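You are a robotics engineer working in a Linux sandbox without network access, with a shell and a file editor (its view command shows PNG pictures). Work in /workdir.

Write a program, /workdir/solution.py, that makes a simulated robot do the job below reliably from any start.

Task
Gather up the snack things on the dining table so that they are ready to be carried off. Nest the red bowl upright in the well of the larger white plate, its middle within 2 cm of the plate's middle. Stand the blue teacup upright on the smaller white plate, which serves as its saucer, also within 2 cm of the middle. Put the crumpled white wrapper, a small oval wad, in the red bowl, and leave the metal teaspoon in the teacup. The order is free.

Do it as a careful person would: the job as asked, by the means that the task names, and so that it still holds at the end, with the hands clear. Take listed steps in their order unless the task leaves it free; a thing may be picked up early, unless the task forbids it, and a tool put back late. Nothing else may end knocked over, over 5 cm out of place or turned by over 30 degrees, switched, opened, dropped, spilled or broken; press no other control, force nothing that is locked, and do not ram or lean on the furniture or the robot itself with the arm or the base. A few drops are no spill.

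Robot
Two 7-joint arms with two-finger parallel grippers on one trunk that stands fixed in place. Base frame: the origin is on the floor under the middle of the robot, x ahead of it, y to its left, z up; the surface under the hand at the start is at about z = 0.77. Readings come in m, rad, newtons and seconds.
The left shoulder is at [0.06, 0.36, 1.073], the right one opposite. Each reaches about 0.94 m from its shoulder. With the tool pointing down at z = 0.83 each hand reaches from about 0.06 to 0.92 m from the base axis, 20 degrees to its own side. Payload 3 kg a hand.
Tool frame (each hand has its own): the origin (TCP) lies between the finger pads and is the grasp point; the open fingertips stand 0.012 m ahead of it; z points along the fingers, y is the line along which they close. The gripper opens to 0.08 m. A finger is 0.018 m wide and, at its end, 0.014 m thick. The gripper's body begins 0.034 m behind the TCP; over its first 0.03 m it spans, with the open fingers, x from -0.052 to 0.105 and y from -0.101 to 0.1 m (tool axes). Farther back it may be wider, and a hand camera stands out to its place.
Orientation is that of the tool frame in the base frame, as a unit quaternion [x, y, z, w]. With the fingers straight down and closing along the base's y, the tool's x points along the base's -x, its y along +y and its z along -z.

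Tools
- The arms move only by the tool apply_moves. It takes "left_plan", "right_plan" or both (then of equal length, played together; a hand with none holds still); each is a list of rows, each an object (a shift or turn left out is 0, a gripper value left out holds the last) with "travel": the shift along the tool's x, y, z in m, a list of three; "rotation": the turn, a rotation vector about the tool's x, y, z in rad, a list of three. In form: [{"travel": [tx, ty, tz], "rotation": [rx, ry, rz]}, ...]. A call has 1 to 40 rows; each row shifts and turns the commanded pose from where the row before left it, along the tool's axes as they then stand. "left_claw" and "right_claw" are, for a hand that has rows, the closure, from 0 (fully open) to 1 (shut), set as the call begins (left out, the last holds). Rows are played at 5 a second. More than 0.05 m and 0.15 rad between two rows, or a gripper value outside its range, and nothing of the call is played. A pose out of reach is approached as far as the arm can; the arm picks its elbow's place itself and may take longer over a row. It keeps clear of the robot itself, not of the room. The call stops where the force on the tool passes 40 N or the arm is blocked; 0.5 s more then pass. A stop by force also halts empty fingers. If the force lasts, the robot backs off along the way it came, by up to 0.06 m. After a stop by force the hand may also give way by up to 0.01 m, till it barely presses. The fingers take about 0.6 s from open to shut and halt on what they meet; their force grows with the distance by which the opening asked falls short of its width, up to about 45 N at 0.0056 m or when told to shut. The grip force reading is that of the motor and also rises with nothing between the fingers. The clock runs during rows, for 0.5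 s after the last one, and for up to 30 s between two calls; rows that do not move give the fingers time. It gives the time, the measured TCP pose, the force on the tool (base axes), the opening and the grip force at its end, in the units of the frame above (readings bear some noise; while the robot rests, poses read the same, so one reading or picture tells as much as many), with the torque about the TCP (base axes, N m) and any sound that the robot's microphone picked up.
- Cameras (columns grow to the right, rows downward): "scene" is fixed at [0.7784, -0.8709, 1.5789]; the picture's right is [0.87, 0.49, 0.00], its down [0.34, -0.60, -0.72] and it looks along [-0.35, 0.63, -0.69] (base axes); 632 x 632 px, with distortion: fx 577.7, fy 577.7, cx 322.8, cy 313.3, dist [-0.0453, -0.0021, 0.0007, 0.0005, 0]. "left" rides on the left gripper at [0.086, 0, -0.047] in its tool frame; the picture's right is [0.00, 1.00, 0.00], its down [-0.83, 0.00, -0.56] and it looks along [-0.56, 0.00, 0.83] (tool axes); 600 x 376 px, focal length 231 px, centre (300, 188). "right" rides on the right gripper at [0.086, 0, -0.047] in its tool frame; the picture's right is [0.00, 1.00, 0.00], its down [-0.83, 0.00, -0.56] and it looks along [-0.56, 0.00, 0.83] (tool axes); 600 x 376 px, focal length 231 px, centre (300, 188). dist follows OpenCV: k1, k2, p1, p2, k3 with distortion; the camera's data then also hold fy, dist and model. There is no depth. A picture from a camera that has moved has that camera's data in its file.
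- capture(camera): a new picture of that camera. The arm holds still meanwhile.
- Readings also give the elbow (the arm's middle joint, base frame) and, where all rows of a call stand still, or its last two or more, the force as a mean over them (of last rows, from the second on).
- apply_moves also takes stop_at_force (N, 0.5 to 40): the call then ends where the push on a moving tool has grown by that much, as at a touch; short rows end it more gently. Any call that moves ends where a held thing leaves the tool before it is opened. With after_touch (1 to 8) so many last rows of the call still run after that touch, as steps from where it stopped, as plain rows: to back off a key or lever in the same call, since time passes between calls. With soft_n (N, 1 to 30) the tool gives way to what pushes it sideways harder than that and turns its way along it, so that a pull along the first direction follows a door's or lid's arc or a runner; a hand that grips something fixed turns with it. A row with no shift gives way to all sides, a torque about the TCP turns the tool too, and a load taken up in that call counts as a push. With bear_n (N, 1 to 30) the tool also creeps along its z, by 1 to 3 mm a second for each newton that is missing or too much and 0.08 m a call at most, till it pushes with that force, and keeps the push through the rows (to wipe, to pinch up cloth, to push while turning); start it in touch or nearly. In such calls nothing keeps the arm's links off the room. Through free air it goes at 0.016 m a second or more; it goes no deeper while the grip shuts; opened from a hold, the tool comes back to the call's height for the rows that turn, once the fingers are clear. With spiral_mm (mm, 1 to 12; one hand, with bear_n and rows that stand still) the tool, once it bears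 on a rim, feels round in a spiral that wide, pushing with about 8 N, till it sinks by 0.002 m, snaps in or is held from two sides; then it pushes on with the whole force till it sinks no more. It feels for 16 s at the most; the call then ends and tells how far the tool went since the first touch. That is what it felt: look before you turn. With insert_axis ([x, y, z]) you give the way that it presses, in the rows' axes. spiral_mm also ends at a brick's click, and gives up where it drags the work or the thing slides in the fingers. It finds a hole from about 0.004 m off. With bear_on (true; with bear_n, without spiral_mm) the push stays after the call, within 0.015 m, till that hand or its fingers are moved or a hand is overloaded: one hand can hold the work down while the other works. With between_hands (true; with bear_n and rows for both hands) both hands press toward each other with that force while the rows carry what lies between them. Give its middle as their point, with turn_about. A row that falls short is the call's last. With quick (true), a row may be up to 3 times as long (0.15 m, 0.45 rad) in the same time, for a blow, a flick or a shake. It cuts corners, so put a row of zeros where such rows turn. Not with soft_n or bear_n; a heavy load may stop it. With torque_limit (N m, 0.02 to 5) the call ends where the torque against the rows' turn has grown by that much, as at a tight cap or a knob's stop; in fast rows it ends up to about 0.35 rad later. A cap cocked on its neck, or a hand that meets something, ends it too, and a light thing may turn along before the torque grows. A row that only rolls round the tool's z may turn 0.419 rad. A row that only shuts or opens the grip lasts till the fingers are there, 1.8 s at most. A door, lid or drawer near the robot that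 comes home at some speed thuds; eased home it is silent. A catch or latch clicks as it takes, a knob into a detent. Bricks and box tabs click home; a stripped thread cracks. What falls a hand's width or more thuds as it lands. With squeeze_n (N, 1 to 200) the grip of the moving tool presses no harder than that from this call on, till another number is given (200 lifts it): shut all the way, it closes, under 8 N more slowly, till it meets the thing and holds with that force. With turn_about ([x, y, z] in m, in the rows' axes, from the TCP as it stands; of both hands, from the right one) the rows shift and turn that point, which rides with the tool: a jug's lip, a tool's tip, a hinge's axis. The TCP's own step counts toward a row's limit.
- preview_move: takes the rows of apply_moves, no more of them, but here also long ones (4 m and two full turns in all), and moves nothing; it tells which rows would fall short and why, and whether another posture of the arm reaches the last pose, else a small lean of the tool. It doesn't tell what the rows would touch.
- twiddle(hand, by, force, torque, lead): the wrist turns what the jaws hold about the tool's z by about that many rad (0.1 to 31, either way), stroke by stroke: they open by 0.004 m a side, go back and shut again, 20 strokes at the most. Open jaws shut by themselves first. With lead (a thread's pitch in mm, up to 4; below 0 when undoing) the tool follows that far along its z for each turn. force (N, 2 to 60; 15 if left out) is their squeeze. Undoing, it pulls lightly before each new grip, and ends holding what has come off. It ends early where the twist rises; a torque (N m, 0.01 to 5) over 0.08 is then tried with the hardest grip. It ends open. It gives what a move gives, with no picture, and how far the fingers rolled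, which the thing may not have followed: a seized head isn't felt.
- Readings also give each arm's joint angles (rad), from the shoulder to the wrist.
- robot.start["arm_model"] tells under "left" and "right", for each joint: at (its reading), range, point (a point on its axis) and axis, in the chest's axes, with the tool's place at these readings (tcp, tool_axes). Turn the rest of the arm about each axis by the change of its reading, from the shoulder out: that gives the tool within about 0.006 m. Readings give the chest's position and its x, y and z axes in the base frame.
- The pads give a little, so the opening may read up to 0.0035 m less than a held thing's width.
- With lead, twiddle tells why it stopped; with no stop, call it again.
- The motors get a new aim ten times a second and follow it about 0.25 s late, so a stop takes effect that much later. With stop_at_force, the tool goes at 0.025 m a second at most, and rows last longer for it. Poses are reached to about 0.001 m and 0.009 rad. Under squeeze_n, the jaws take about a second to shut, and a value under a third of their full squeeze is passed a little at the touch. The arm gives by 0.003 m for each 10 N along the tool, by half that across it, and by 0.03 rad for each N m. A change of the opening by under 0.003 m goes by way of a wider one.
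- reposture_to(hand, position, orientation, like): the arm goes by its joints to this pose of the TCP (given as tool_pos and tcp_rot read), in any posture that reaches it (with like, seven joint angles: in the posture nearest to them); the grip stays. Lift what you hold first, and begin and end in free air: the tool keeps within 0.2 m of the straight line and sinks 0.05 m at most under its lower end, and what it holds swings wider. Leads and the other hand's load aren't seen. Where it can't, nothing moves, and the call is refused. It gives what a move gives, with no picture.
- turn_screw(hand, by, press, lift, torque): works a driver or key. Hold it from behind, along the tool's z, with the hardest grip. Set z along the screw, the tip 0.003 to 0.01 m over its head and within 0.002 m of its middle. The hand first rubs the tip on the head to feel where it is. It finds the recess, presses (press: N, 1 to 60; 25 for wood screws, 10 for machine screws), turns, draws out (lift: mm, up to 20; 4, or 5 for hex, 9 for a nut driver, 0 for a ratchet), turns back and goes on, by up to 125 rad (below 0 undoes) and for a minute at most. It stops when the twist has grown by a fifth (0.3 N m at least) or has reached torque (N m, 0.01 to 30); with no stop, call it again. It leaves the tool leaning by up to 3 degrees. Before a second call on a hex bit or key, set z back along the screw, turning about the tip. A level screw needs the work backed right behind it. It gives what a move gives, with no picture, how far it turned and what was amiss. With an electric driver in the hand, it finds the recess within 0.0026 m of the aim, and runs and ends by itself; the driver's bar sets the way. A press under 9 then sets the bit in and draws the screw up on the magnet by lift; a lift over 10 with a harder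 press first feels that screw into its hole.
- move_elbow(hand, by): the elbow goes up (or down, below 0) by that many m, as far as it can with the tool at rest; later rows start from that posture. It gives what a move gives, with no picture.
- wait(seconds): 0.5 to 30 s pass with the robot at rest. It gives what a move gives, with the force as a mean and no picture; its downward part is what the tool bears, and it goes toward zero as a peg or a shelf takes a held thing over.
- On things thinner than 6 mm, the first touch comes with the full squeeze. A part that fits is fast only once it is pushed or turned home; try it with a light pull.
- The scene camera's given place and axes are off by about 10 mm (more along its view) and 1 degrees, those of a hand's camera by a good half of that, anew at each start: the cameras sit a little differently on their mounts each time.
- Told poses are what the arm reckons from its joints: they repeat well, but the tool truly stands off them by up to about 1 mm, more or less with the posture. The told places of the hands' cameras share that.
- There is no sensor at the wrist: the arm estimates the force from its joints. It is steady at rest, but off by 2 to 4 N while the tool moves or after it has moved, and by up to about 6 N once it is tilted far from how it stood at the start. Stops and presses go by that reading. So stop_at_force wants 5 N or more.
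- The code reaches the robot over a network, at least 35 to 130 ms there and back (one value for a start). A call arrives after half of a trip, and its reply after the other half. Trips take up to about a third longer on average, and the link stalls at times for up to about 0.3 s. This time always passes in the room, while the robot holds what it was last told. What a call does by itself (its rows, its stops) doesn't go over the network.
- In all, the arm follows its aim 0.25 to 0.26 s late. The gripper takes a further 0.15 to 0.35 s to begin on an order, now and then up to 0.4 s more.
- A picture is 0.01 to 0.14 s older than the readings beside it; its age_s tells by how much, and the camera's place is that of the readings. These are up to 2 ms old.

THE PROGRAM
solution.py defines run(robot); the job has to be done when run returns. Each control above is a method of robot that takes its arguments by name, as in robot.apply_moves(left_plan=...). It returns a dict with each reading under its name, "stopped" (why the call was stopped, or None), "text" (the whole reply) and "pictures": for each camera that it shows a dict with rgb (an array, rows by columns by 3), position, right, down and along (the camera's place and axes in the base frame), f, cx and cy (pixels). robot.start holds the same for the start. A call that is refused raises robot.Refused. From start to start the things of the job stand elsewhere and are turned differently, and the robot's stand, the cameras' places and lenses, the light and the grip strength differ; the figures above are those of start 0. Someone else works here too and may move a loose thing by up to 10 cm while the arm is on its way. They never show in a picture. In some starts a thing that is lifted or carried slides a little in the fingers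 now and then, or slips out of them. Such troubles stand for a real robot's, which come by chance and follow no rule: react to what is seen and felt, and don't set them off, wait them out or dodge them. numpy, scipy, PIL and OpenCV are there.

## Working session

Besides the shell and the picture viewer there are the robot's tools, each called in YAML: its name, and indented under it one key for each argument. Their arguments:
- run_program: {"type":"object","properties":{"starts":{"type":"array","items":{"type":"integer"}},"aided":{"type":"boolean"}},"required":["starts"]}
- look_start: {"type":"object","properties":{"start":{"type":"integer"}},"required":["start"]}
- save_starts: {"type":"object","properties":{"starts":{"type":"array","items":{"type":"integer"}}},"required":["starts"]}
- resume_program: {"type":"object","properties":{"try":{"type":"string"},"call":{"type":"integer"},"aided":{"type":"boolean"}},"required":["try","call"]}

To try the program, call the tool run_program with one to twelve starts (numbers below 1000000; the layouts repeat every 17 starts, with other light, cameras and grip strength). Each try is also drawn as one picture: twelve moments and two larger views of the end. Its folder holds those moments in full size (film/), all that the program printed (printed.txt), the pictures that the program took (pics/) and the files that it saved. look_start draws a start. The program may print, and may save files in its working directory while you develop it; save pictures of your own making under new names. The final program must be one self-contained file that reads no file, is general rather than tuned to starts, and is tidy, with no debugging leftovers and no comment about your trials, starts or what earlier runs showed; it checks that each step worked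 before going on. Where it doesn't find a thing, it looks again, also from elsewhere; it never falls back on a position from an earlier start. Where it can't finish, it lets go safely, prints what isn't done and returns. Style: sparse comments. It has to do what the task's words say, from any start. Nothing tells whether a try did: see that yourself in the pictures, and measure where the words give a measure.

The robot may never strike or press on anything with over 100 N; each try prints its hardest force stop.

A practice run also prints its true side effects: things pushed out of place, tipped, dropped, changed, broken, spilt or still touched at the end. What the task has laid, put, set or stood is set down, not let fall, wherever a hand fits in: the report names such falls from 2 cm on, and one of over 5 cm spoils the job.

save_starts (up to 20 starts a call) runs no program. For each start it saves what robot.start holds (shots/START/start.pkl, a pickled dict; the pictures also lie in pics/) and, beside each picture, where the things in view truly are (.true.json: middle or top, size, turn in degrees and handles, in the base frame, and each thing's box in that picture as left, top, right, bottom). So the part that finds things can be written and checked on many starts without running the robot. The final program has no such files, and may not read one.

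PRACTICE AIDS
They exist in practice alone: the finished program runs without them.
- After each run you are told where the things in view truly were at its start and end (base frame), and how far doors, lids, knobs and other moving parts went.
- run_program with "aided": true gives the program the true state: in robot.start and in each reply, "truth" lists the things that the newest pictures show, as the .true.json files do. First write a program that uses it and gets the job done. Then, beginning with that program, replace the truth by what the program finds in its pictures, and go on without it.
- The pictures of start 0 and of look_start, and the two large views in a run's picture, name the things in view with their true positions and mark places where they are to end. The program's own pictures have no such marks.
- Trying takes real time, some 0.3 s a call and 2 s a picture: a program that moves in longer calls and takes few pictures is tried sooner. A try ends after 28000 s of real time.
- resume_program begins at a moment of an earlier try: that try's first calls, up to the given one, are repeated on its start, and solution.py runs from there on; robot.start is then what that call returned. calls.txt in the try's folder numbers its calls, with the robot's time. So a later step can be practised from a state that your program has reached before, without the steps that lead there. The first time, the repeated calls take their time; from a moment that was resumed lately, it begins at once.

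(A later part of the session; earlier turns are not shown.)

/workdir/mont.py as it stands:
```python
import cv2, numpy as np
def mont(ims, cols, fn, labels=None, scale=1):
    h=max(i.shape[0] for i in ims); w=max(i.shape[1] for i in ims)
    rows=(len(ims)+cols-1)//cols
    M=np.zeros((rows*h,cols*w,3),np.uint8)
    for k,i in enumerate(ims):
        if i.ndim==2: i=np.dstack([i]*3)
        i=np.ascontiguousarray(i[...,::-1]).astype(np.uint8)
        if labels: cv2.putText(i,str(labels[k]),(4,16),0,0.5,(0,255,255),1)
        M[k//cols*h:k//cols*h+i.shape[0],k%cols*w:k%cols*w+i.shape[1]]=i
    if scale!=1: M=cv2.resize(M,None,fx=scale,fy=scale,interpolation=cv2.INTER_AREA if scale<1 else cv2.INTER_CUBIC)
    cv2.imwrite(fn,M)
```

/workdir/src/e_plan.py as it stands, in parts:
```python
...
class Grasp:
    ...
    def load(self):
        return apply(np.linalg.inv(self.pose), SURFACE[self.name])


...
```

```bash
cd /workdir; head -c 1200 runs/009_start4/printed.txt; echo; head -c 800 runs/009_start6/printed.txt; echo; grep -H -i "force" runs/009_start8/printed.txt runs/009_start9/printed.txt | cut -c1-260 | grep -v "grown\|grew" | head -20; python -c "
import pickle,numpy as np
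for i in range(17):
    s=pickle.load(open(f'shots/{i}/start.pkl','rb')); print(i,s['left_tool_pos'],s['left_tcp_rot'],s['left_elbow'],s['right_tool_pos'],s['right_elbow'])
"
```

```text
1 2.7  0  [0.3385, -0.4554, 1.1012] w 0.08 0.2 F [1.0, 0.7, -1.1] None None None  stopped in row 7 (left hand): the arm was blocked (forearm on something outside); the 
Traceback (most recent call last):
  File "solution.py", line 554, in run
    left.move(raised(left.pose, 1.15 - left.pose[2, 3]), tool((0.34, 0.38, 1.15)))
    ~~~~~~~~~^^^^^^^^^^^^^^^^^^^^^^^^^^^^^^^^^^^^^^^^^^^^^^^^^^^^^^^^^^^^^^^^^^^^^
  File "solution.py", line 239, in move
    raise Setback(f"the move was stopped: {stopped}")
<run_path>.Setback: the move was stopped: stopped in row 7 (left hand): the arm was blocked (forearm on something outside); the commanded pose is now the measured one

1 2.9  0  [0.3479, -0.4211, 1.1155] w 0.08 0.1 F [1.8, 0.3, -0.3] None None None  stopped in row 12 (left hand): the arm was blocked; the commanded pose is now the mea 
Traceback (most recent call last):
  File "solution.py", line 554, in run
    left.move(raised(left.pose, 1.15 - left.pose[2, 3]), tool((0.34, 0.38, 1.15)))
    ~~~~~~~~~^^^^^^^^^^^^^^^^^^^^^^^^^^^^^^^^^^^^^^^^^^^^^^^^^^^^^^^^^^^^^^^^^^^^^
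  File "solution.py", line 239, in move
    raise Setback(f"the move was stopped: {stopped}")
<run_path>.Setback: the move was stopped: stopped in row 12 (left hand): the arm
runs/009_start8/printed.txt:21 31.1 cup 11 force=7.00 [0.376, -0.4711, 0.8191] w 0.0343 0.1 F [-0.5, -1.5, 0.6] [0.34, -0.438, 0.801] 90.0 0 rel[-11, 46, 22]  
runs/009_start8/printed.txt:28 40.8 cup 9 force=6.00 [0.5462, -0.5606, 0.8264] w 0.0037 41.4 F [0.7, -1.7, -1.4] [0.512, -0.529, 0.806] 90.0 2 rel[-10, 43, 25] stopped in row 9 (right hand): the force on the tool changed by as much as was asked; 
runs/009_start8/printed.txt:41 55.6 bowl 11 force=7.00 [0.608, 0.0284, 0.8199] w 0.0341 0.0 F [0.3, -1.2, -0.7] [0.66, 0.0, 0.801] 0.0 0 rel[-2, -52, 34]  
runs/009_start8/printed.txt:48 64.8 bowl 10 force=6.00 [0.3987, 0.0104, 0.8255] w 0.0044 41.5 F [0.5, -1.4, 1.4] [0.446, -0.025, 0.808] -9.0 3 rel[7, -52, 32]  
runs/009_start8/printed.txt:61 84.1 wrapper 13 force=6.00 [0.5409, -0.2776, 0.784] w 0.0799 0.3 F [0.6, -1.4, 2.2] [0.551, -0.279, 0.785] 168.0 0 rel[-10, 1, 1] stopped in row 13 (right hand): the force on the tool changed by as much as was asked 
runs/009_start8/printed.txt:70 101.8 wrapper 17 force=6.00 [0.436, -0.0223, 0.8218] w 0.0506 4.8 F [0.9, -0.4, -0.5] [0.446, -0.025, 0.823] 165.0 1 rel[-10, 0, 1]  
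runs/009_start8/printed.txt:83 117.4 spoon 13 force=6.00 [0.2958, -0.2667, 0.7847] w 0.0297 0.1 F [0.7, -0.3, -0.1] [0.316, -0.241, 0.777] 52.0 0 rel[-33, 0, -4] stopped in row 13 (right hand): the force on the tool passed its limit at 40 N (the r 
runs/009_start8/printed.txt:91 131.0 spoon 20 force=6.00 [0.5112, -0.5971, 0.8606] w 0.0066 41.3 F [-0.6, -0.6, -1.8] [0.511, -0.577, 0.833] 89.0 40 rel[-34, 0, -4]  
runs/009_start9/printed.txt:21 28.5 cup 11 force=7.00 [0.3927, -0.3837, 0.8186] w 0.0343 0.2 F [-1.0, 0.4, 1.4] [0.373, -0.406, 0.801] 90.0 0 rel[-6, 27, 20]  
runs/009_start9/printed.txt:28 37.6 cup 9 force=6.00 [0.58, -0.5052, 0.8321] w 0.0046 34.7 F [0.0, -1.0, -2.6] [0.561, -0.527, 0.808] 90.0 4 rel[-5, 26, 27] stopped in row 9 (right hand): the force on the tool changed by as much as was asked; 
runs/009_start9/printed.txt:41 52.5 bowl 10 force=7.00 [0.6581, -0.0307, 0.8199] w 0.0336 0.0 F [0.0, 0.4, 1.4] [0.71, 0.0, 0.801] 0.0 0 rel[0, -53, 34]  
runs/009_start9/printed.txt:48 62.7 bowl 10 force=6.00 [0.4026, -0.0751, 0.8269] w 0.0038 34.7 F [-0.7, -0.6, 0.2] [0.449, -0.04, 0.808] 11.0 4 rel[-7, -51, 33] stopped in row 10 (right hand): the force on the tool changed by as much as was asked 
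runs/009_start9/printed.txt:61 81.7 wrapper 13 force=6.00 [0.5184, -0.3421, 0.7831] w 0.0798 0.0 F [-0.6, -0.6, 0.9] [0.518, -0.341, 0.785] 0.0 0 rel[0, 1, -2] stopped in row 13 (right hand): the force on the tool passed its limit at 40 N (the r 
runs/009_start9/printed.txt:70 98.9 wrapper 17 force=6.00 [0.4491, -0.0399, 0.8209] w 0.0497 5.2 F [0.4, 1.0, -1.4] [0.449, -0.04, 0.822] 1.0 3 rel[0, 0, -1]  
runs/009_start9/printed.txt:83 113.8 spoon 13 force=6.00 [0.4337, -0.244, 0.7842] w 0.0301 0.0 F [0.3, -0.5, 0.7] [0.461, -0.252, 0.777] -17.0 0 rel[-27, 0, 12] stopped in row 13 (right hand): the force on the tool changed by as much as was asked 
runs/009_start9/printed.txt:91 126.8 spoon 21 force=6.00 [0.512, -0.5241, 0.8586] w 0.0066 35.0 F [-1.4, -0.6, -1.2] [0.529, -0.528, 0.833] -15.0 40 rel[-28, 1, 13]  
0 [0.3584, 0.4364, 1.0695] [0.0, 1.0, 0.0, 0.0] [-0.1042, 0.3371, 1.354] [0.3585, -0.4419, 1.1022] [-0.104, -0.321, 1.353]
1 [0.4635, 0.4772, 1.0668] [0.0, 1.0, 0.001, 0.001] [0.0198, 0.3518, 1.3972] [0.3979, -0.4904, 1.0727] [-0.039, -0.325, 1.3819]
2 [0.644, -0.0219, 1.0517] [0.0, 1.0, 0.0, 0.0] [0.2492, 0.2451, 1.313] [0.3649, -0.4316, 1.057] [-0.0889, -0.3148, 1.36]
3 [0.4842, 0.0316, 1.0683] [0.0, 1.0, 0.0, 0.0] [0.118, 0.315, 1.3908] [0.3558, -0.4255, 1.1494] [-0.1171, -0.34, 1.3472]
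4 [0.332, -0.0546, 1.1483] [0.0, 1.0, 0.0, 0.001] [0.065, 0.342, 1.3991] [0.3384, -0.4557, 1.1012] [-0.1169, -0.3059, 1.3419]
5 [0.409, -0.036, 1.1048] [0.0, 1.0, 0.0, 0.0] [0.0949, 0.316, 1.3951] [0.462, -0.432, 1.0802] [0.003, -0.35, 1.394]
6 [0.5717, -0.0328, 1.1138] [0.0, 1.0, 0.0, 0.0] [0.1948, 0.263, 1.3539] [0.3475, -0.4207, 1.1158] [-0.1242, -0.328, 1.3411]
7 [0.5705, -0.0119, 1.0967] [0.0, 1.0, 0.0, 0.0] [0.1889, 0.275, 1.3601] [0.3426, -0.436, 1.0461] [-0.125, -0.3863, 1.3409]
8 [0.5902, -0.0379, 1.0622] [0.0, 1.0, 0.0, 0.0] [0.2151, 0.252, 1.3391] [0.3846, -0.5508, 1.0642] [-0.0149, -0.317, 1.3882]
9 [0.4089, -0.0345, 1.096] [0.0, 1.0, 0.0, 0.0] [0.096, 0.3159, 1.395] [0.4038, -0.5539, 1.0749] [-0.0019, -0.3258, 1.3921]
10 [0.5965, -0.0245, 1.0604] [0.002, 1.0, 0.001, 0.0] [0.2169, 0.2588, 1.3409] [0.4058, -0.4278, 1.1342] [-0.066, -0.3431, 1.3739]
11 [0.485, -0.0007, 1.1516] [0.0, 1.0, 0.0, 0.0] [0.1189, 0.309, 1.3901] [0.4051, -0.4914, 1.142] [-0.046, -0.3291, 1.38]
12 [0.4842, -0.0357, 1.0806] [0.0, 1.0, 0.0, 0.0] [0.1429, 0.2869, 1.38] [0.4349, -0.5334, 1.0481] [0.0231, -0.342, 1.397]
13 [0.6282, -0.022, 1.0759] [-0.001, 1.0, -0.001, 0.0] [0.236, 0.2531, 1.3261] [0.3503, -0.4204, 1.0973] [-0.121, -0.3349, 1.3439]
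14 [0.4066, -0.0548, 1.0698] [0.0, 1.0, 0.0, 0.0] [0.1089, 0.301, 1.3902] [0.3765, -0.4785, 1.0586] [-0.0599, -0.3169, 1.3739]
15 [0.4581, 0.4942, 1.0737] [0.0, 1.0, 0.0, 0.001] [0.018, 0.3489, 1.3971] [0.4368, -0.4597, 1.12] [-0.024, -0.341, 1.3881]
16 [0.6263, 0.0009, 1.0668] [0.0, 1.0, 0.001, 0.001] [0.228, 0.262, 1.335] [0.4691, -0.5039, 1.1165] [0.021, -0.3499, 1.3971]
```

```bash
cd /workdir; ls runs/009_start4 runs/009_start4/film runs/009_start6; cat runs/009_start4/calls.txt; python -c "
import cv2,glob
from mont import mont
import pickle
ims=[];lab=[]
for i in [0,1,4,6,15,2]:
    s=pickle.load(open(f'shots/{i}/start.pkl','rb')); ims.append(s['pictures']['scene']['rgb']); lab.append(i); print(i,s['pictures']['scene']['position'],s['pictures']['scene']['along'])
mont(ims,3,'v/a.png',lab,0.8)
"
```

```text
runs/009_start4:
calls.txt
film
film.png
log.pkl
pics
printed.txt
solution.py

runs/009_start4/film:
00_0s.png
01_0s.png
02_0s.png
03_0s.png
04_0s.png
05_0s.png
06_3s.png
07_3s.png
08_3s.png
09_3s.png
10_3s.png
11_3s.png

runs/009_start6:
calls.txt
film
film.png
log.pkl
pics
printed.txt
solution.py
1 2.7 s apply_moves
0 [ 0.7784 -0.8709  1.5789] [-0.3546  0.6298 -0.6911]
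1 [ 1.2265 -0.0089  1.6416] [-0.7256 -0.0331 -0.6873]
4 [ 0.6253 -0.8568  1.6355] [-0.2136  0.5813 -0.7852]
6 [ 1.188  -0.2346  1.4305] [-0.814  -0.0575 -0.578 ]
15 [1.2282 0.2004 1.6142] [-0.7285 -0.1874 -0.6589]
2 [ 0.6098 -0.9383  1.5376] [-0.1653  0.6993 -0.6955]
```

View /workdir/v/a.png

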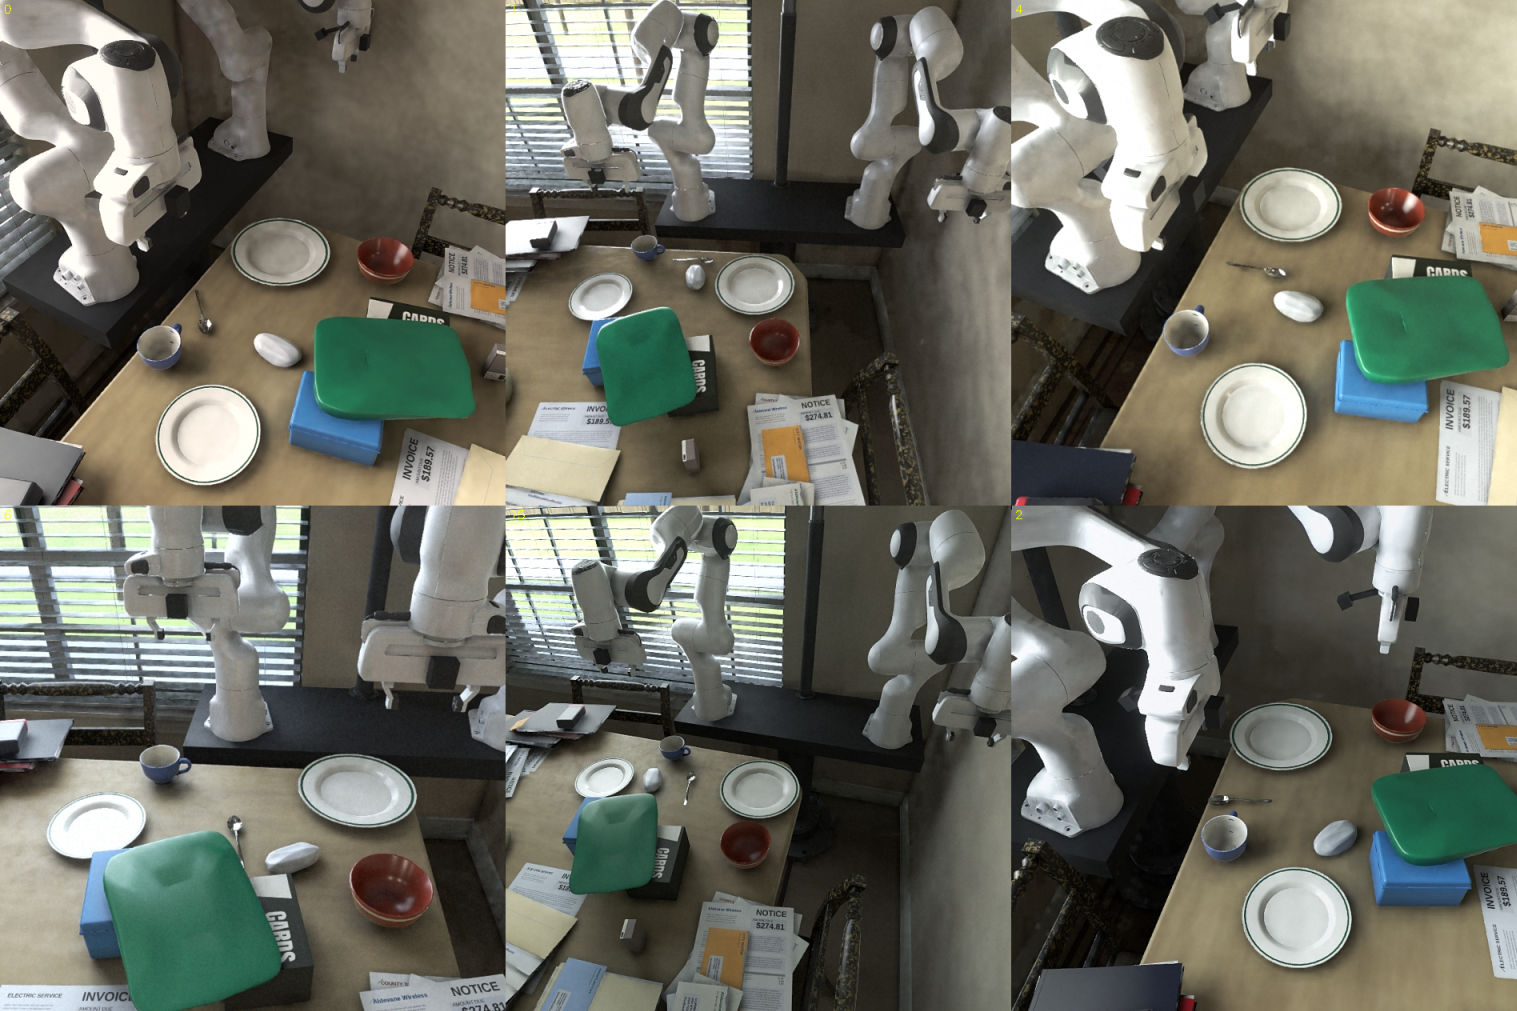

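```bash
cd /workdir; python -c "
import cv2,glob
from mont import mont
ims=[cv2.imread(f)[...,::-1] for f in ['runs/009_start4/film/00_0s.png','runs/009_start4/film/11_3s.png',sorted(glob.glob('runs/009_start6/film/*'))[-1],sorted(glob.glob('runs/009_start5/film/*'))[3]]]
print(ims[0].shape)
mont(ims,2,'v/a.png',None,0.8)
import pickle
for i in [2,5,7,8,9,10,11,14,1,15]:
    L=pickle.load(open(f'runs/009_start{i}/log.pkl','rb')); r=L[0]['reading']; print(i,r['left_tool_pos'],r['left_elbow'],r['left_joint angles'])
for i in [4,6,0,1]:
    s=pickle.load(open(f'shots/{i}/start.pkl','rb')); print(i,s['left_joint angles'])
print(s['arm_model']['left'])
"
```

```text
(400, 640, 3)
2 [0.34, 0.3797, 1.15] [-0.1382, 0.421, 1.326] [0.218, -0.935, -0.209, 2.627, -0.169, 1.442, 0.117]
5 [0.3399, 0.3803, 1.1499] [-0.1312, 0.4669, 1.315] [0.391, -0.972, -0.328, 2.62, -0.271, 1.471, 0.23]
7 [0.3398, 0.3802, 1.1499] [-0.1382, 0.425, 1.3252] [0.23, -0.939, -0.216, 2.627, -0.176, 1.443, 0.122]
8 [0.3405, 0.3801, 1.1503] [-0.1361, 0.4329, 1.3239] [0.264, -0.941, -0.239, 2.623, -0.195, 1.449, 0.145]
9 [0.34, 0.3802, 1.1497] [-0.1291, 0.4748, 1.3129] [0.421, -0.981, -0.347, 2.62, -0.288, 1.478, 0.25]
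10 [0.3397, 0.3798, 1.15] [-0.1379, 0.4211, 1.3261] [0.218, -0.935, -0.208, 2.625, -0.168, 1.443, 0.112]
11 [0.34, 0.3803, 1.1502] [-0.1341, 0.4489, 1.3201] [0.321, -0.955, -0.281, 2.621, -0.229, 1.459, 0.182]
14 [0.3391, 0.38, 1.1501] [-0.129, 0.4761, 1.3129] [0.422, -0.983, -0.347, 2.62, -0.29, 1.482, 0.251]
1 [0.3398, 0.3801, 1.1499] [-0.1362, 0.319, 1.3311] [-0.173, -0.916, 0.073, 2.63, 0.058, 1.424, -0.136]
15 [0.3402, 0.38, 1.1501] [-0.135, 0.311, 1.33] [-0.204, -0.918, 0.096, 2.63, 0.077, 1.424, -0.157]
4 [0.894, -0.202, 0.091, 2.096, 0.017, 1.248, 0.976]
6 [0.579, 0.279, 0.087, 1.59, -0.024, 1.274, 0.668]
0 [-0.175, -0.787, -0.07, 2.768, -0.054, 1.159, -0.202]
1 [-0.251, -0.38, -0.03, 2.484, -0.014, 1.038, -0.272]
{'at': [-0.25168, -0.38118, -0.02915, 2.48325, -0.01309, 1.03777, -0.2721], 'range': [[-2.86234, 2.86234], [-1.72788, 1.72788], [-2.86234, 2.86234], [0.10472, 3.03687], [-2.86234, 2.86234], [-0.57596, 3.12414], [-3.64774, 2.07694]], 'point': [[0.06, 0.36, 0.0], [0.06, 0.36, 0.0], [-0.0538, 0.3307, 0.2933], [0.0197, 0.3521, 0.324], [0.3785, 0.4534, 0.2005], [0.3785, 0.4534, 0.2005], [0.4634, 0.4772, 0.0937]], 'axis': [[0.0, 0.0, -1.0], [-0.249, 0.9685, 0.0], [0.3603, 0.0926, -0.9282], [-0.2751, 0.9614, -0.0109], [-0.8303, -0.2319, 0.5067], [-0.2687, 0.9632, 0.0005], [-0.0015, -0.0009, 1.0]], 'slides': [False, False, False, False, False, False, False], 'tcp': [0.4636, 0.4772, -0.0063], 'tool_axes': [[-1.0, 0.0, -0.0015], [0.0, 1.0, 0.0009], [0.0015, 0.0009, -1.0]]}
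```

View /workdir/v/a.png

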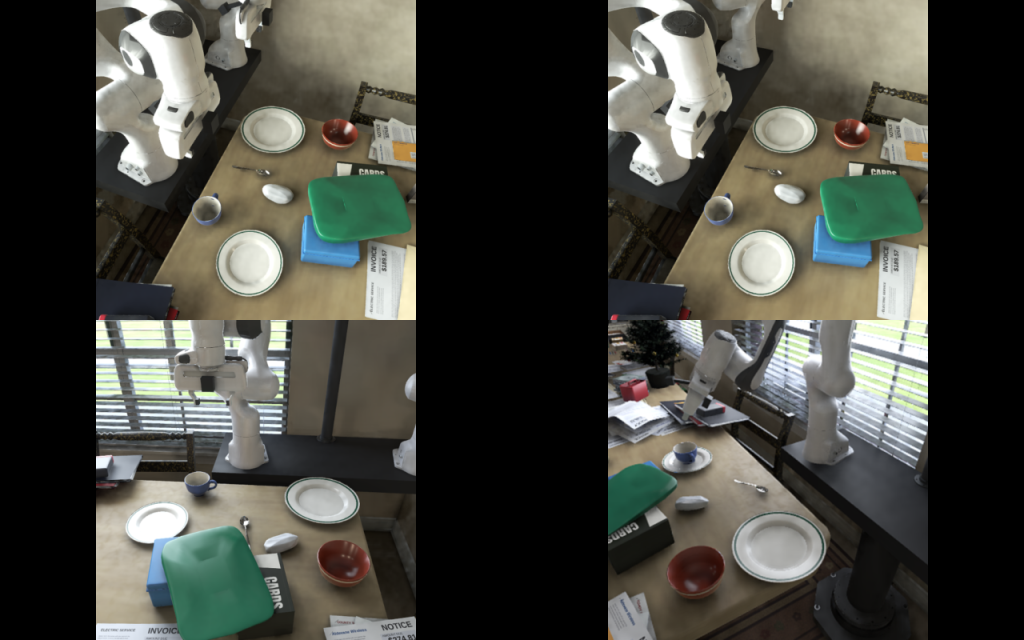

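```bash
cd /workdir; python -c "
import pickle,json,glob,numpy as np
for i in range(17):
    s=pickle.load(open(f'shots/{i}/start.pkl','rb'))
    T={}
    for f in glob.glob(f'shots/{i}/**/*.true.json',recursive=True):
        j=json.load(open(f)); j=j if isinstance(j,list) else j.get('things',j)
        for t in j: T[t['name']]=t['centre']
    e=''
    try:
        L=pickle.load(open(f'runs/009_start{i}/log.pkl','rb')); E=np.array([l['reading']['right_elbow'] for l in L]); e=(E.min(0),E.max(0))
    except Exception as ex: pass
    print(i,T.get('stoneware bowl'),s['left_tool_pos'][1],e)
print(T.keys())
import cv2
from mont import mont
ims=[pickle.load(open(f'shots/{i}/start.pkl','rb'))['pictures']['scene']['rgb'] for i in (1,15,6)]
ims=[(255*(i/255.)**0.5).astype(np.uint8) for i in ims]
mont(ims,3,'v/a.png')
"
```

```text
0 [0.66, -0.05, 0.801] 0.4364 
1 [0.71, 0.0, 0.801] 0.4772 (array([-0.0809, -0.4079,  1.276 ]), array([ 0.3099, -0.2528,  1.3991]))
2 [0.71, 0.0, 0.801] -0.0219 (array([-0.0801, -0.4329,  1.277 ]), array([ 0.3089, -0.2509,  1.3991]))
3 [0.71, 0.0, 0.801] 0.0316 
4 [0.66, -0.05, 0.801] -0.0546 
5 [0.71, 0.0, 0.801] -0.036 (array([-0.0871, -0.4351,  1.2799]), array([ 0.3029, -0.2452,  1.399 ]))
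6 [0.66, -0.05, 0.801] -0.0328 
7 [0.71, -0.05, 0.801] -0.0119 (array([-0.0922, -0.4209,  1.2789]), array([ 0.2959, -0.2108,  1.399 ]))
8 [0.66, 0.0, 0.801] -0.0379 (array([-0.0779, -0.417 ,  1.281 ]), array([ 0.2731, -0.22  ,  1.4   ]))
9 [0.71, 0.0, 0.801] -0.0345 (array([-0.0781, -0.5409,  1.27  ]), array([ 0.3179, -0.264 ,  1.3993]))
10 [0.71, 0.0, 0.801] -0.0245 (array([-0.0869, -0.4052,  1.2569]), array([ 0.297 , -0.1229,  1.3992]))
11 [0.71, 0.0, 0.801] -0.0007 (array([-0.0829, -0.4099,  1.277 ]), array([ 0.3079, -0.1119,  1.3991]))
12 [0.71, 0.0, 0.801] -0.0357 
13 [0.71, 0.0, 0.801] -0.022 
14 [0.66, 0.0, 0.801] -0.0548 (array([-0.081 , -0.411 ,  1.2809]), array([ 0.27  , -0.2101,  1.3991]))
15 [0.71, 0.0, 0.801] 0.4942 (array([-0.085 , -0.4071,  1.295 ]), array([ 0.2851, -0.248 ,  1.399 ]))
16 [0.71, 0.0, 0.801] 0.0009 
dict_keys(['stoneware bowl', 'dinner plate', 'teacup', 'dessert plate', 'crumpled wrapper', 'teaspoon', 'holiday card box', 'padded mailer', 'card file box', 'glasses case'])
```

View /workdir/v/a.png

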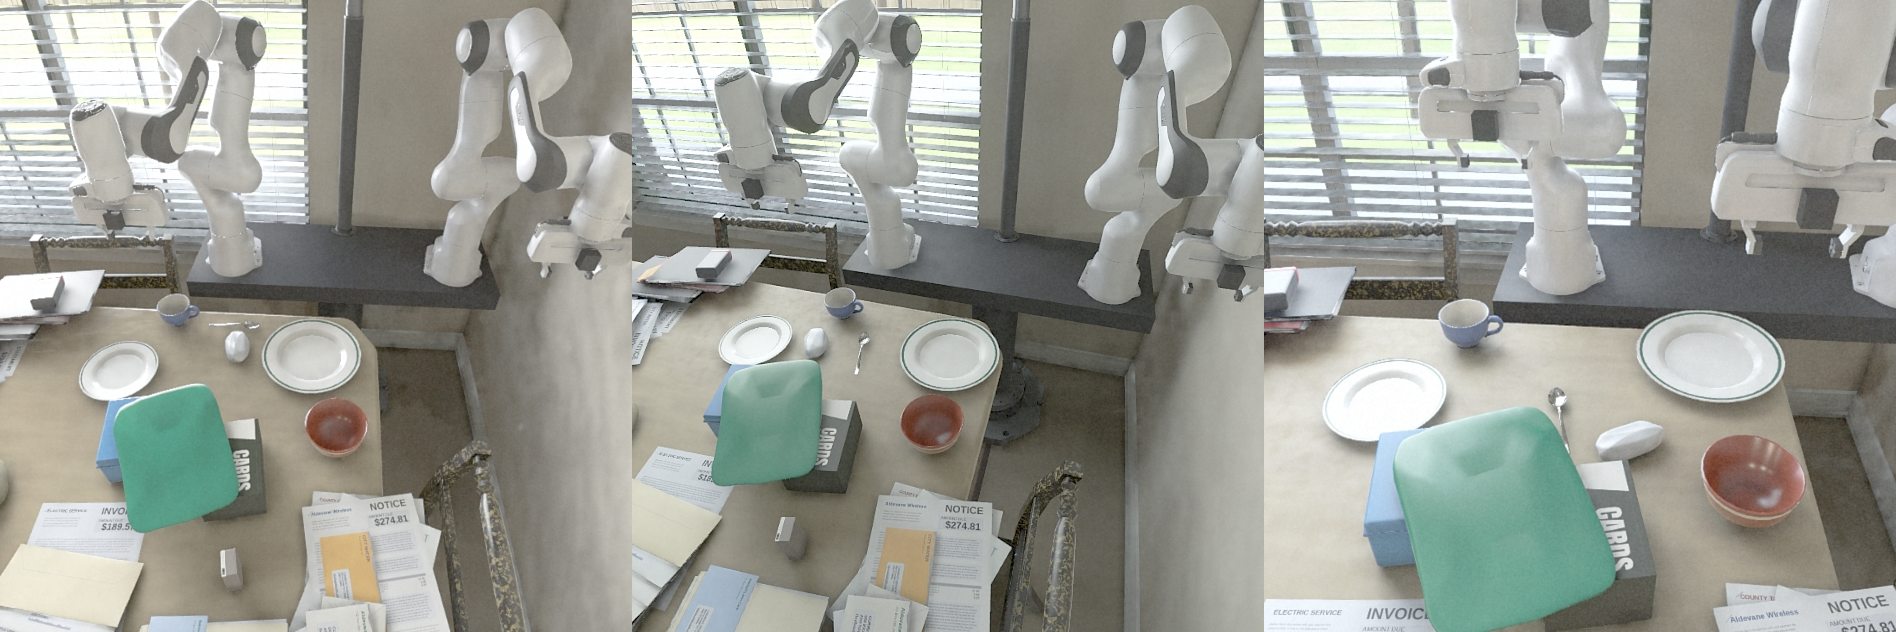

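```bash
cd /workdir; python -c "
import pickle,numpy as np
from mont import mont
L=pickle.load(open('runs/009_start5/log.pkl','rb'))
print(len(L),[(i,l['tag'],l['cam']) for i,l in enumerate(L)])
print(L[0]['pic'].keys())
L=[l for l in L if l['cam']=='right']
mont([l['pic']['rgb'] for l in L][:30],5,'v/a.png',[str(i)+l['tag'] for i,l in enumerate(L)],0.66)
for i in [1,2,5,7,8,9,10,11,14,15]:
    p=pickle.load(open(f'runs/009_start{i}/log.pkl','rb'))[0]['pic']; print(i,{k:v for k,v in p.items() if k not in ('rgb','position','right','down','along')},p['rgb'].shape)
"
```

```text
33 [(0, 'survey', 'right'), (1, 'survey', 'right'), (2, 'survey', 'right'), (3, 'survey', 'right'), (4, 'survey', 'right'), (5, 'survey', 'right'), (6, 'cup', 'right'), (7, 'cup', 'right'), (8, 'cup', 'right'), (9, 'cup', 'right'), (10, 'cup', 'right'), (11, 'bowl', 'right'), (12, 'bowl', 'right'), (13, 'bowl', 'right'), (14, 'bowl', 'right'), (15, 'bowl', 'right'), (16, 'wrapper', 'right'), (17, 'wrapper', 'right'), (18, 'wrapper', 'right'), (19, 'wrapper', 'right'), (20, 'wrapper', 'right'), (21, 'spoon', 'right'), (22, 'spoon', 'right'), (23, 'spoon', 'right'), (24, 'spoon', 'right'), (25, 'spoon', 'scene'), (26, 'spoon', 'right'), (27, 'spoon', 'right'), (28, 'spoon', 'right'), (29, 'spoon', 'right'), (30, 'spoon', 'right'), (31, 'spoon', 'right'), (32, 'end', 'right')]
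dict_keys(['position', 'right', 'down', 'along', 'f', 'cx', 'cy', 'age_s', 'rgb'])
1 {'f': 231.0, 'cx': 300.0, 'cy': 188.0, 'age_s': 0.053} (376, 600, 3)
2 {'f': 231.0, 'cx': 300.0, 'cy': 188.0, 'age_s': 0.042} (376, 600, 3)
5 {'f': 231.0, 'cx': 300.0, 'cy': 188.0, 'age_s': 0.042} (376, 600, 3)
7 {'f': 231.0, 'cx': 300.0, 'cy': 188.0, 'age_s': 0.037} (376, 600, 3)
8 {'f': 231.0, 'cx': 300.0, 'cy': 188.0, 'age_s': 0.036} (376, 600, 3)
9 {'f': 231.0, 'cx': 300.0, 'cy': 188.0, 'age_s': 0.041} (376, 600, 3)
10 {'f': 231.0, 'cx': 300.0, 'cy': 188.0, 'age_s': 0.041} (376, 600, 3)
11 {'f': 231.0, 'cx': 300.0, 'cy': 188.0, 'age_s': 0.03} (376, 600, 3)
14 {'f': 231.0, 'cx': 300.0, 'cy': 188.0, 'age_s': 0.027} (376, 600, 3)
15 {'f': 231.0, 'cx': 300.0, 'cy': 188.0, 'age_s': 0.022} (376, 600, 3)
```

View /workdir/v/a.png

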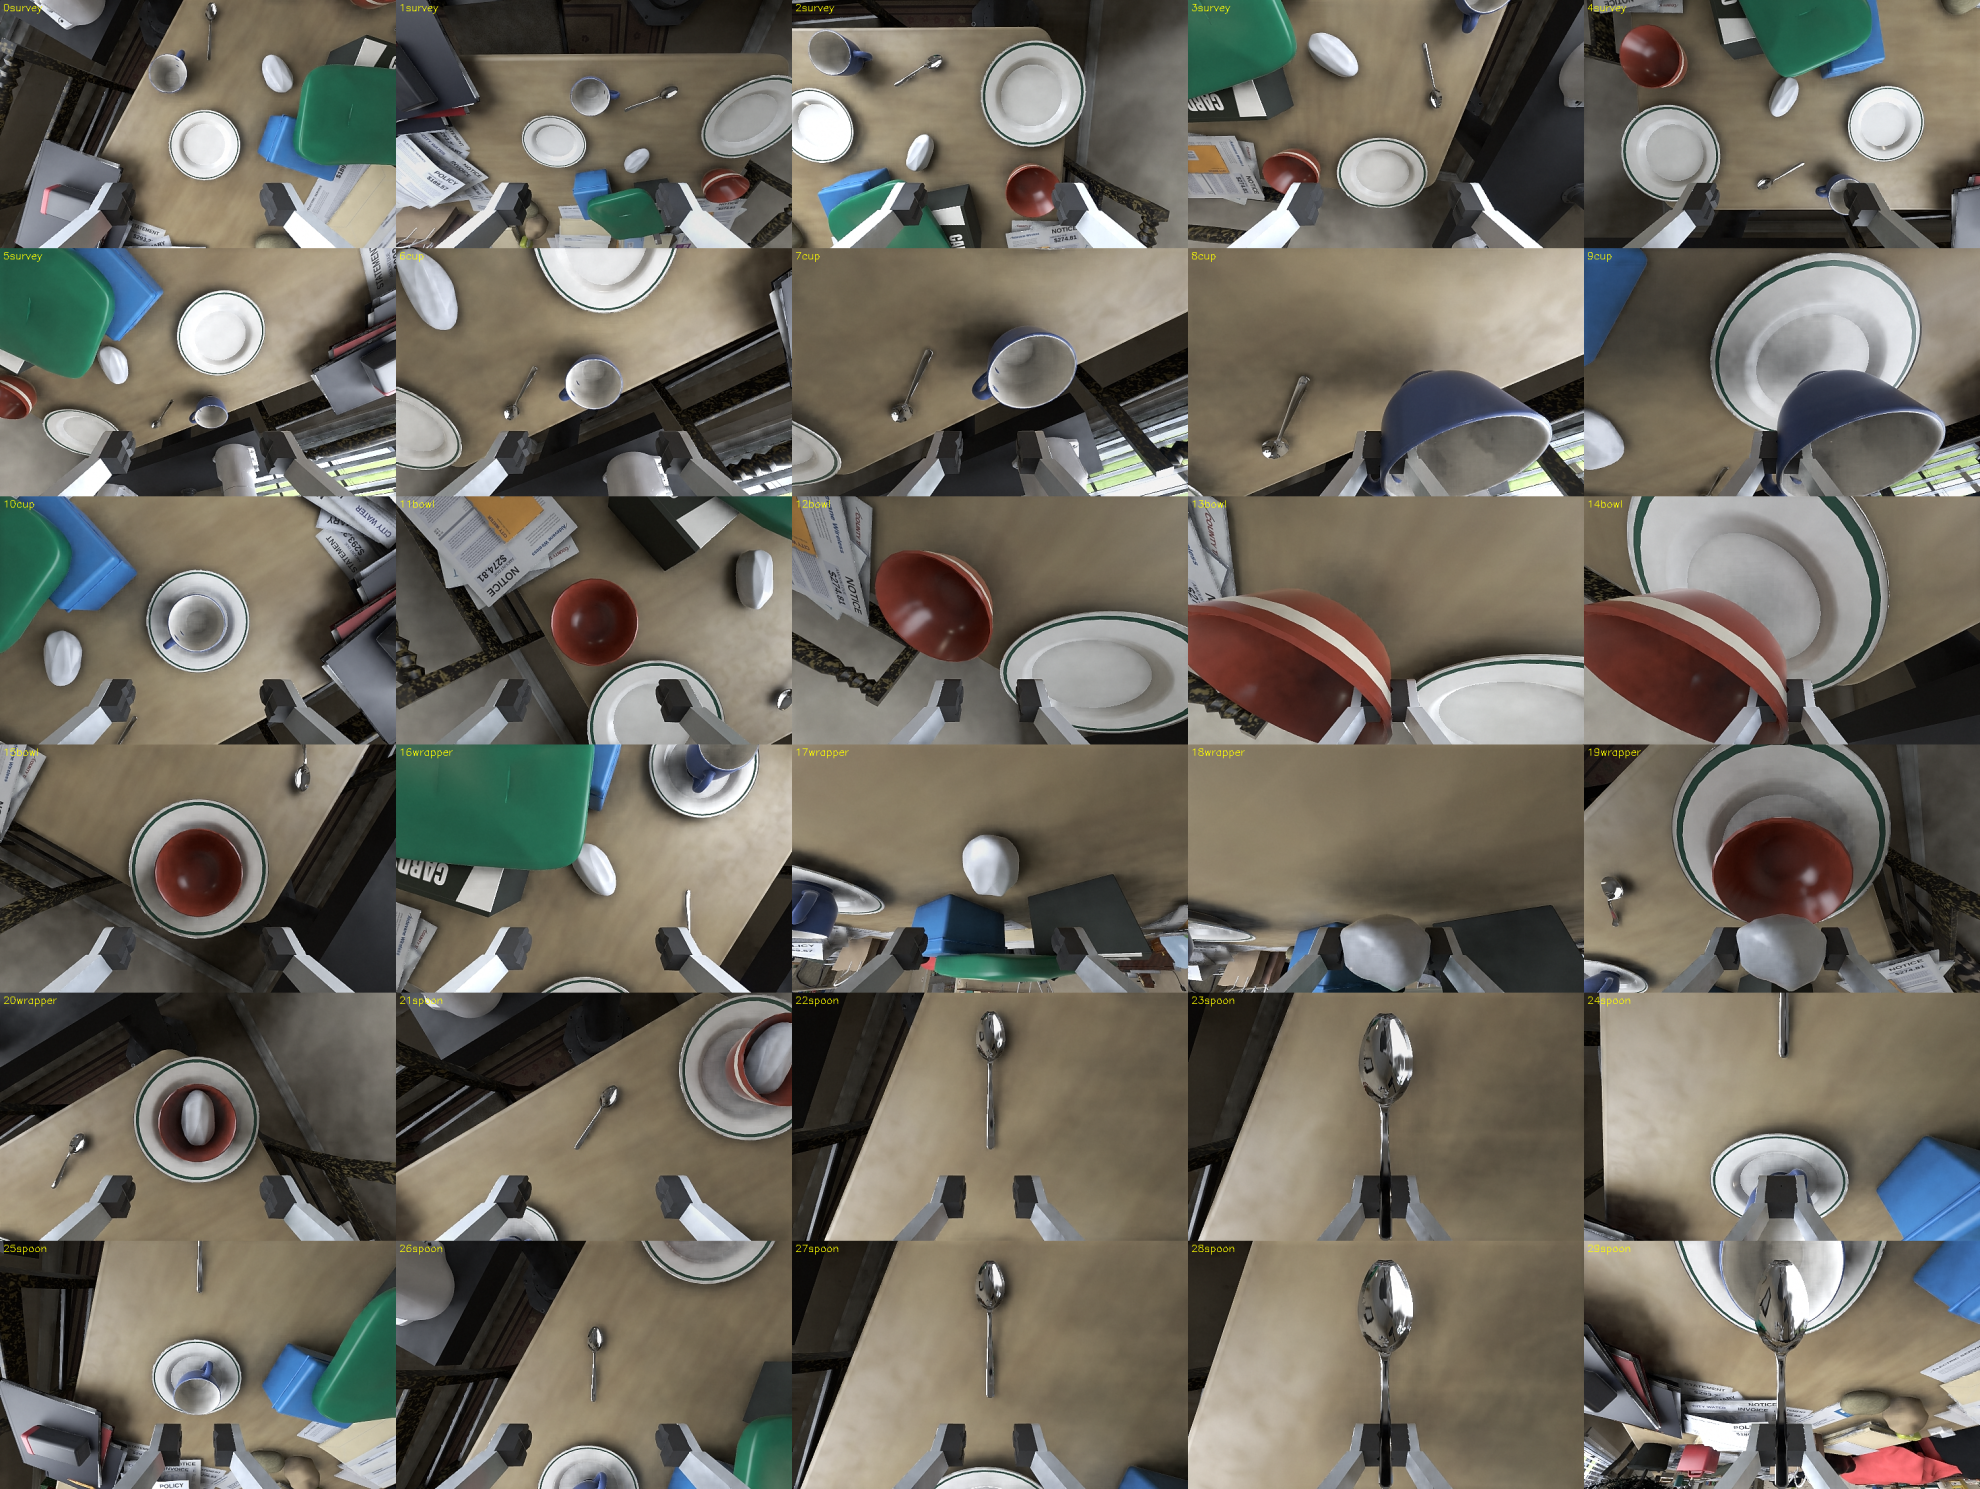

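```bash
cd /workdir; for i in 5 7 11; do echo == $i; grep -E "^[0-9]+ [0-9.]+ spoon|grasp" runs/009_start$i/printed.txt | tail -n 22 | cut -c1-175 | sed 's/spoon//' | awk 'NR>=3 && NR<=17'; done
```

```text
== 5
84 119.5  2  [0.4395, -0.3015, 0.7859] w 0.03 0.0 F [-0.2, 1.2, 0.7] [0.426, -0.277, 0.777] 118.0 0 rel[22, 0, 20]  
85 121.0  3 eze_n=200.00 _claw=1.00 [0.4395, -0.3016, 0.7859] w 0.0065 37.8 F [0.1, -0.3, 1.1] [0.426, -0.277, 0.777] 118.0 0 rel[22, 0, 20]  
86 122.8  6  [0.4429, -0.3091, 0.8121] w 0.0065 37.8 F [0.0, -0.4, 0.6] [0.43, -0.284, 0.803] 118.0 0 rel[22, 0, 20]  
   grasp [-2.8e-02  0.0e+00  1.5e-02  1.8e+02  2.5e+01  0.0e+00] [ 4.4300e-01 -3.0900e-01  8.1200e-01 -6.1902e+01  2.5332e+01  2.6000e-02]
89 125.3  16  [0.512, -0.4413, 0.8729] w 0.0 29.2 F [0.1, 0.0, 0.5] [0.45, -0.325, 0.777] 118.0 0  stopped in row 9 (right hand): the held thing left the tool; the comman
92 127.0  3 eze_n=200.00 _claw=0.75 [0.512, -0.4399, 0.8729] w 0.0201 0.1 F [-0.1, 0.2, 0.9] [0.45, -0.325, 0.777] 118.0 0   
93 128.7  5  [0.5146, -0.4451, 1.0023] w 0.0201 0.1 F [0.4, 0.3, 1.0] [0.45, -0.325, 0.777] 118.0 0   
96 130.4  5 _claw=0.00 [0.4684, -0.3572, 0.9747] w 0.0794 0.1 F [-0.4, 0.4, 0.9] [0.45, -0.325, 0.777] 118.0 0   
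99 132.9  4 _claw=0.62 [0.4807, -0.3815, 0.8614] w 0.0296 0.2 F [0.6, 0.4, 0.0] [0.45, -0.325, 0.777] 118.0 0   
101 134.0  2  [0.4709, -0.3647, 0.8203] w 0.0296 0.0 F [-0.7, -1.0, 1.0] [0.45, -0.325, 0.777] 118.0 0 rel[22, 0, 58]  
102 137.1  13 force=6.00 [0.4638, -0.3499, 0.7846] w 0.0296 0.1 F [-0.4, 0.6, 1.8] [0.45, -0.325, 0.777] 118.0 0 rel[23, -1, 19] stopped in row 13 (right hand): the force
103 138.1  2  [0.4635, -0.3499, 0.7852] w 0.0296 0.0 F [-1.4, -0.1, 0.3] [0.45, -0.325, 0.777] 118.0 0 rel[22, 0, 19]  
104 139.9  3 eze_n=200.00 _claw=1.00 [0.4635, -0.3499, 0.7851] w 0.0065 38.3 F [-1.3, 0.3, 0.8] [0.45, -0.325, 0.777] 118.0 2 rel[22, 0, 19]  
105 141.6  6  [0.4672, -0.3575, 0.8116] w 0.0065 38.5 F [-0.4, 0.2, 0.5] [0.454, -0.333, 0.804] 118.0 2 rel[22, 0, 18]  
   grasp [-2.8e-02  0.0e+00  1.5e-02  1.8e+02  2.5e+01  0.0e+00] [ 4.6700e-01 -3.5800e-01  8.1200e-01 -6.2205e+01  2.4546e+01  2.0000e-02]
== 7
87 119.8  2  [0.4247, -0.2921, 0.7852] w 0.0299 0.1 F [0.2, 0.8, 1.0] [0.398, -0.298, 0.777] -167.0 0 rel[24, 0, 15]  
88 121.4  3 eze_n=200.00 _claw=1.00 [0.4246, -0.2921, 0.7851] w 0.0067 28.3 F [0.1, 0.5, 1.1] [0.398, -0.299, 0.777] -167.0 2 rel[25, -1, 15]  
89 123.2  6  [0.4296, -0.2913, 0.8126] w 0.0 21.8 F [0.1, 1.1, 0.2] [0.404, -0.298, 0.777] -167.0 4 rel[16, -1, 41]  
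   grasp [-2.7e-02  0.0e+00  1.4e-02  1.8e+02  1.5e+01  0.0e+00] [ 0.43  -0.291  0.813 12.969 14.927 -0.039]
92 124.3  17  [0.4298, -0.2913, 0.8125] w 0.0 21.8 F [0.3, 1.0, 0.2] [0.404, -0.298, 0.777] -167.0 5 rel[17, -1, 41] stopped in row 1 (right hand): the held thing left th
95 126.1  3 eze_n=200.00 _claw=0.75 [0.4297, -0.2914, 0.8126] w 0.02 0.0 F [-0.1, 1.0, 0.2] [0.404, -0.298, 0.777] -167.0 5 rel[16, -1, 41]  
96 127.8  5  [0.4421, -0.2885, 0.9414] w 0.02 0.1 F [0.5, 0.2, 0.1] [0.404, -0.298, 0.777] -167.0 5   
99 129.7  5 _claw=0.00 [0.4415, -0.2973, 0.9732] w 0.0798 0.1 F [0.0, -0.1, -0.3] [0.404, -0.298, 0.777] -167.0 5   
102 131.8  5 _claw=0.62 [0.4518, -0.2866, 0.8649] w 0.0306 0.2 F [-0.9, 0.1, 0.8] [0.404, -0.298, 0.777] -167.0 5   
104 132.9  2  [0.4411, -0.2895, 0.8214] w 0.0306 0.1 F [0.1, -0.7, 1.6] [0.404, -0.298, 0.777] -167.0 5 rel[25, 0, 53]  
105 136.1  13 force=6.00 [0.4307, -0.2915, 0.784] w 0.0306 0.2 F [-0.6, -0.1, 1.3] [0.404, -0.298, 0.777] -167.0 5 rel[25, 0, 14] stopped in row 13 (right hand): the forc
106 137.1  2  [0.4306, -0.2914, 0.7851] w 0.0306 0.2 F [-0.1, -0.1, 0.9] [0.404, -0.298, 0.777] -167.0 5 rel[24, -1, 15]  
107 138.7  3 eze_n=200.00 _claw=1.00 [0.4306, -0.2915, 0.7851] w 0.0067 27.9 F [-0.1, -0.2, 0.9] [0.404, -0.298, 0.777] -167.0 4 rel[24, 0, 15]  
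108 140.5  6  [0.4361, -0.2904, 0.8126] w 0.0067 27.8 F [0.5, -0.4, 0.1] [0.409, -0.297, 0.805] -167.0 4 rel[25, 0, 15]  
   grasp [-2.7e-02  0.0e+00  1.4e-02  1.8e+02  1.5e+01  0.0e+00] [ 0.436 -0.29   0.813 12.869 15.029  0.076]
== 11
84 118.9  2  [0.3803, -0.3183, 0.7847] w 0.0298 0.2 F [0.7, -0.1, -0.4] [0.38, -0.29, 0.777] 90.0 0 rel[-27, 0, 12]  
85 120.5  3 eze_n=200.00 _claw=1.00 [0.3802, -0.3184, 0.7847] w 0.0065 43.8 F [0.8, -0.1, 0.0] [0.38, -0.29, 0.777] 90.0 0 rel[-27, 0, 12]  
86 122.3  6  [0.3803, -0.321, 0.8121] w 0.0065 44.1 F [-0.6, 0.0, -1.8] [0.38, -0.293, 0.804] 90.0 0 rel[-26, 0, 13]  
   grasp [ -0.028   0.      0.013   0.    -10.      0.   ] [ 0.38  -0.321  0.812 89.904 -9.736  0.171]
89 125.2  16  [0.4902, -0.4851, 0.8876] w 0.0 33.7 F [-1.0, -0.4, -2.5] [0.417, -0.369, 0.777] 92.0 13  stopped in row 10 (right hand): the held thing left the tool; the 
92 127.2  3 eze_n=200.00 _claw=0.75 [0.4891, -0.4846, 0.8877] w 0.0201 0.0 F [0.1, 0.3, -2.2] [0.417, -0.369, 0.777] 92.0 13   
93 128.8  5  [0.489, -0.4727, 1.0163] w 0.0201 0.1 F [-1.1, 0.1, -3.0] [0.417, -0.369, 0.777] 92.0 13   
96 130.7  5 _claw=0.00 [0.4171, -0.3322, 0.9714] w 0.08 0.1 F [-1.0, 0.6, -2.2] [0.417, -0.369, 0.777] 92.0 13   
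99 133.3  7 _claw=0.62 [0.4188, -0.4105, 0.8641] w 0.0301 0.0 F [-0.9, 0.0, -0.4] [0.417, -0.369, 0.777] 92.0 13   
101 134.6  2  [0.4181, -0.404, 0.8195] w 0.0301 0.0 F [-0.1, -0.9, 1.0] [0.417, -0.369, 0.777] 92.0 13 rel[-27, 0, 48]  
102 137.5  13 force=6.00 [0.4178, -0.3963, 0.7838] w 0.0301 0.1 F [-1.2, -1.1, 0.1] [0.417, -0.369, 0.777] 92.0 13 rel[-26, 0, 11] stopped in row 11 (right hand): the for
103 138.5  2  [0.4178, -0.3963, 0.7847] w 0.0301 0.0 F [-0.5, 0.5, -0.1] [0.417, -0.369, 0.777] 92.0 13 rel[-26, 0, 12]  
104 140.2  3 eze_n=200.00 _claw=1.00 [0.4178, -0.3963, 0.7847] w 0.0062 44.1 F [-0.5, 0.1, -0.2] [0.417, -0.369, 0.777] 90.0 11 rel[-26, 0, 12]  
105 142.0  6  [0.418, -0.3998, 0.8116] w 0.0059 44.3 F [0.2, 0.1, -0.7] [0.417, -0.373, 0.804] 90.0 11 rel[-25, 0, 12]  
   grasp [ -0.028   0.      0.013   0.    -10.      0.   ] [ 0.418 -0.4    0.812 91.849 -9.982  0.245]
```

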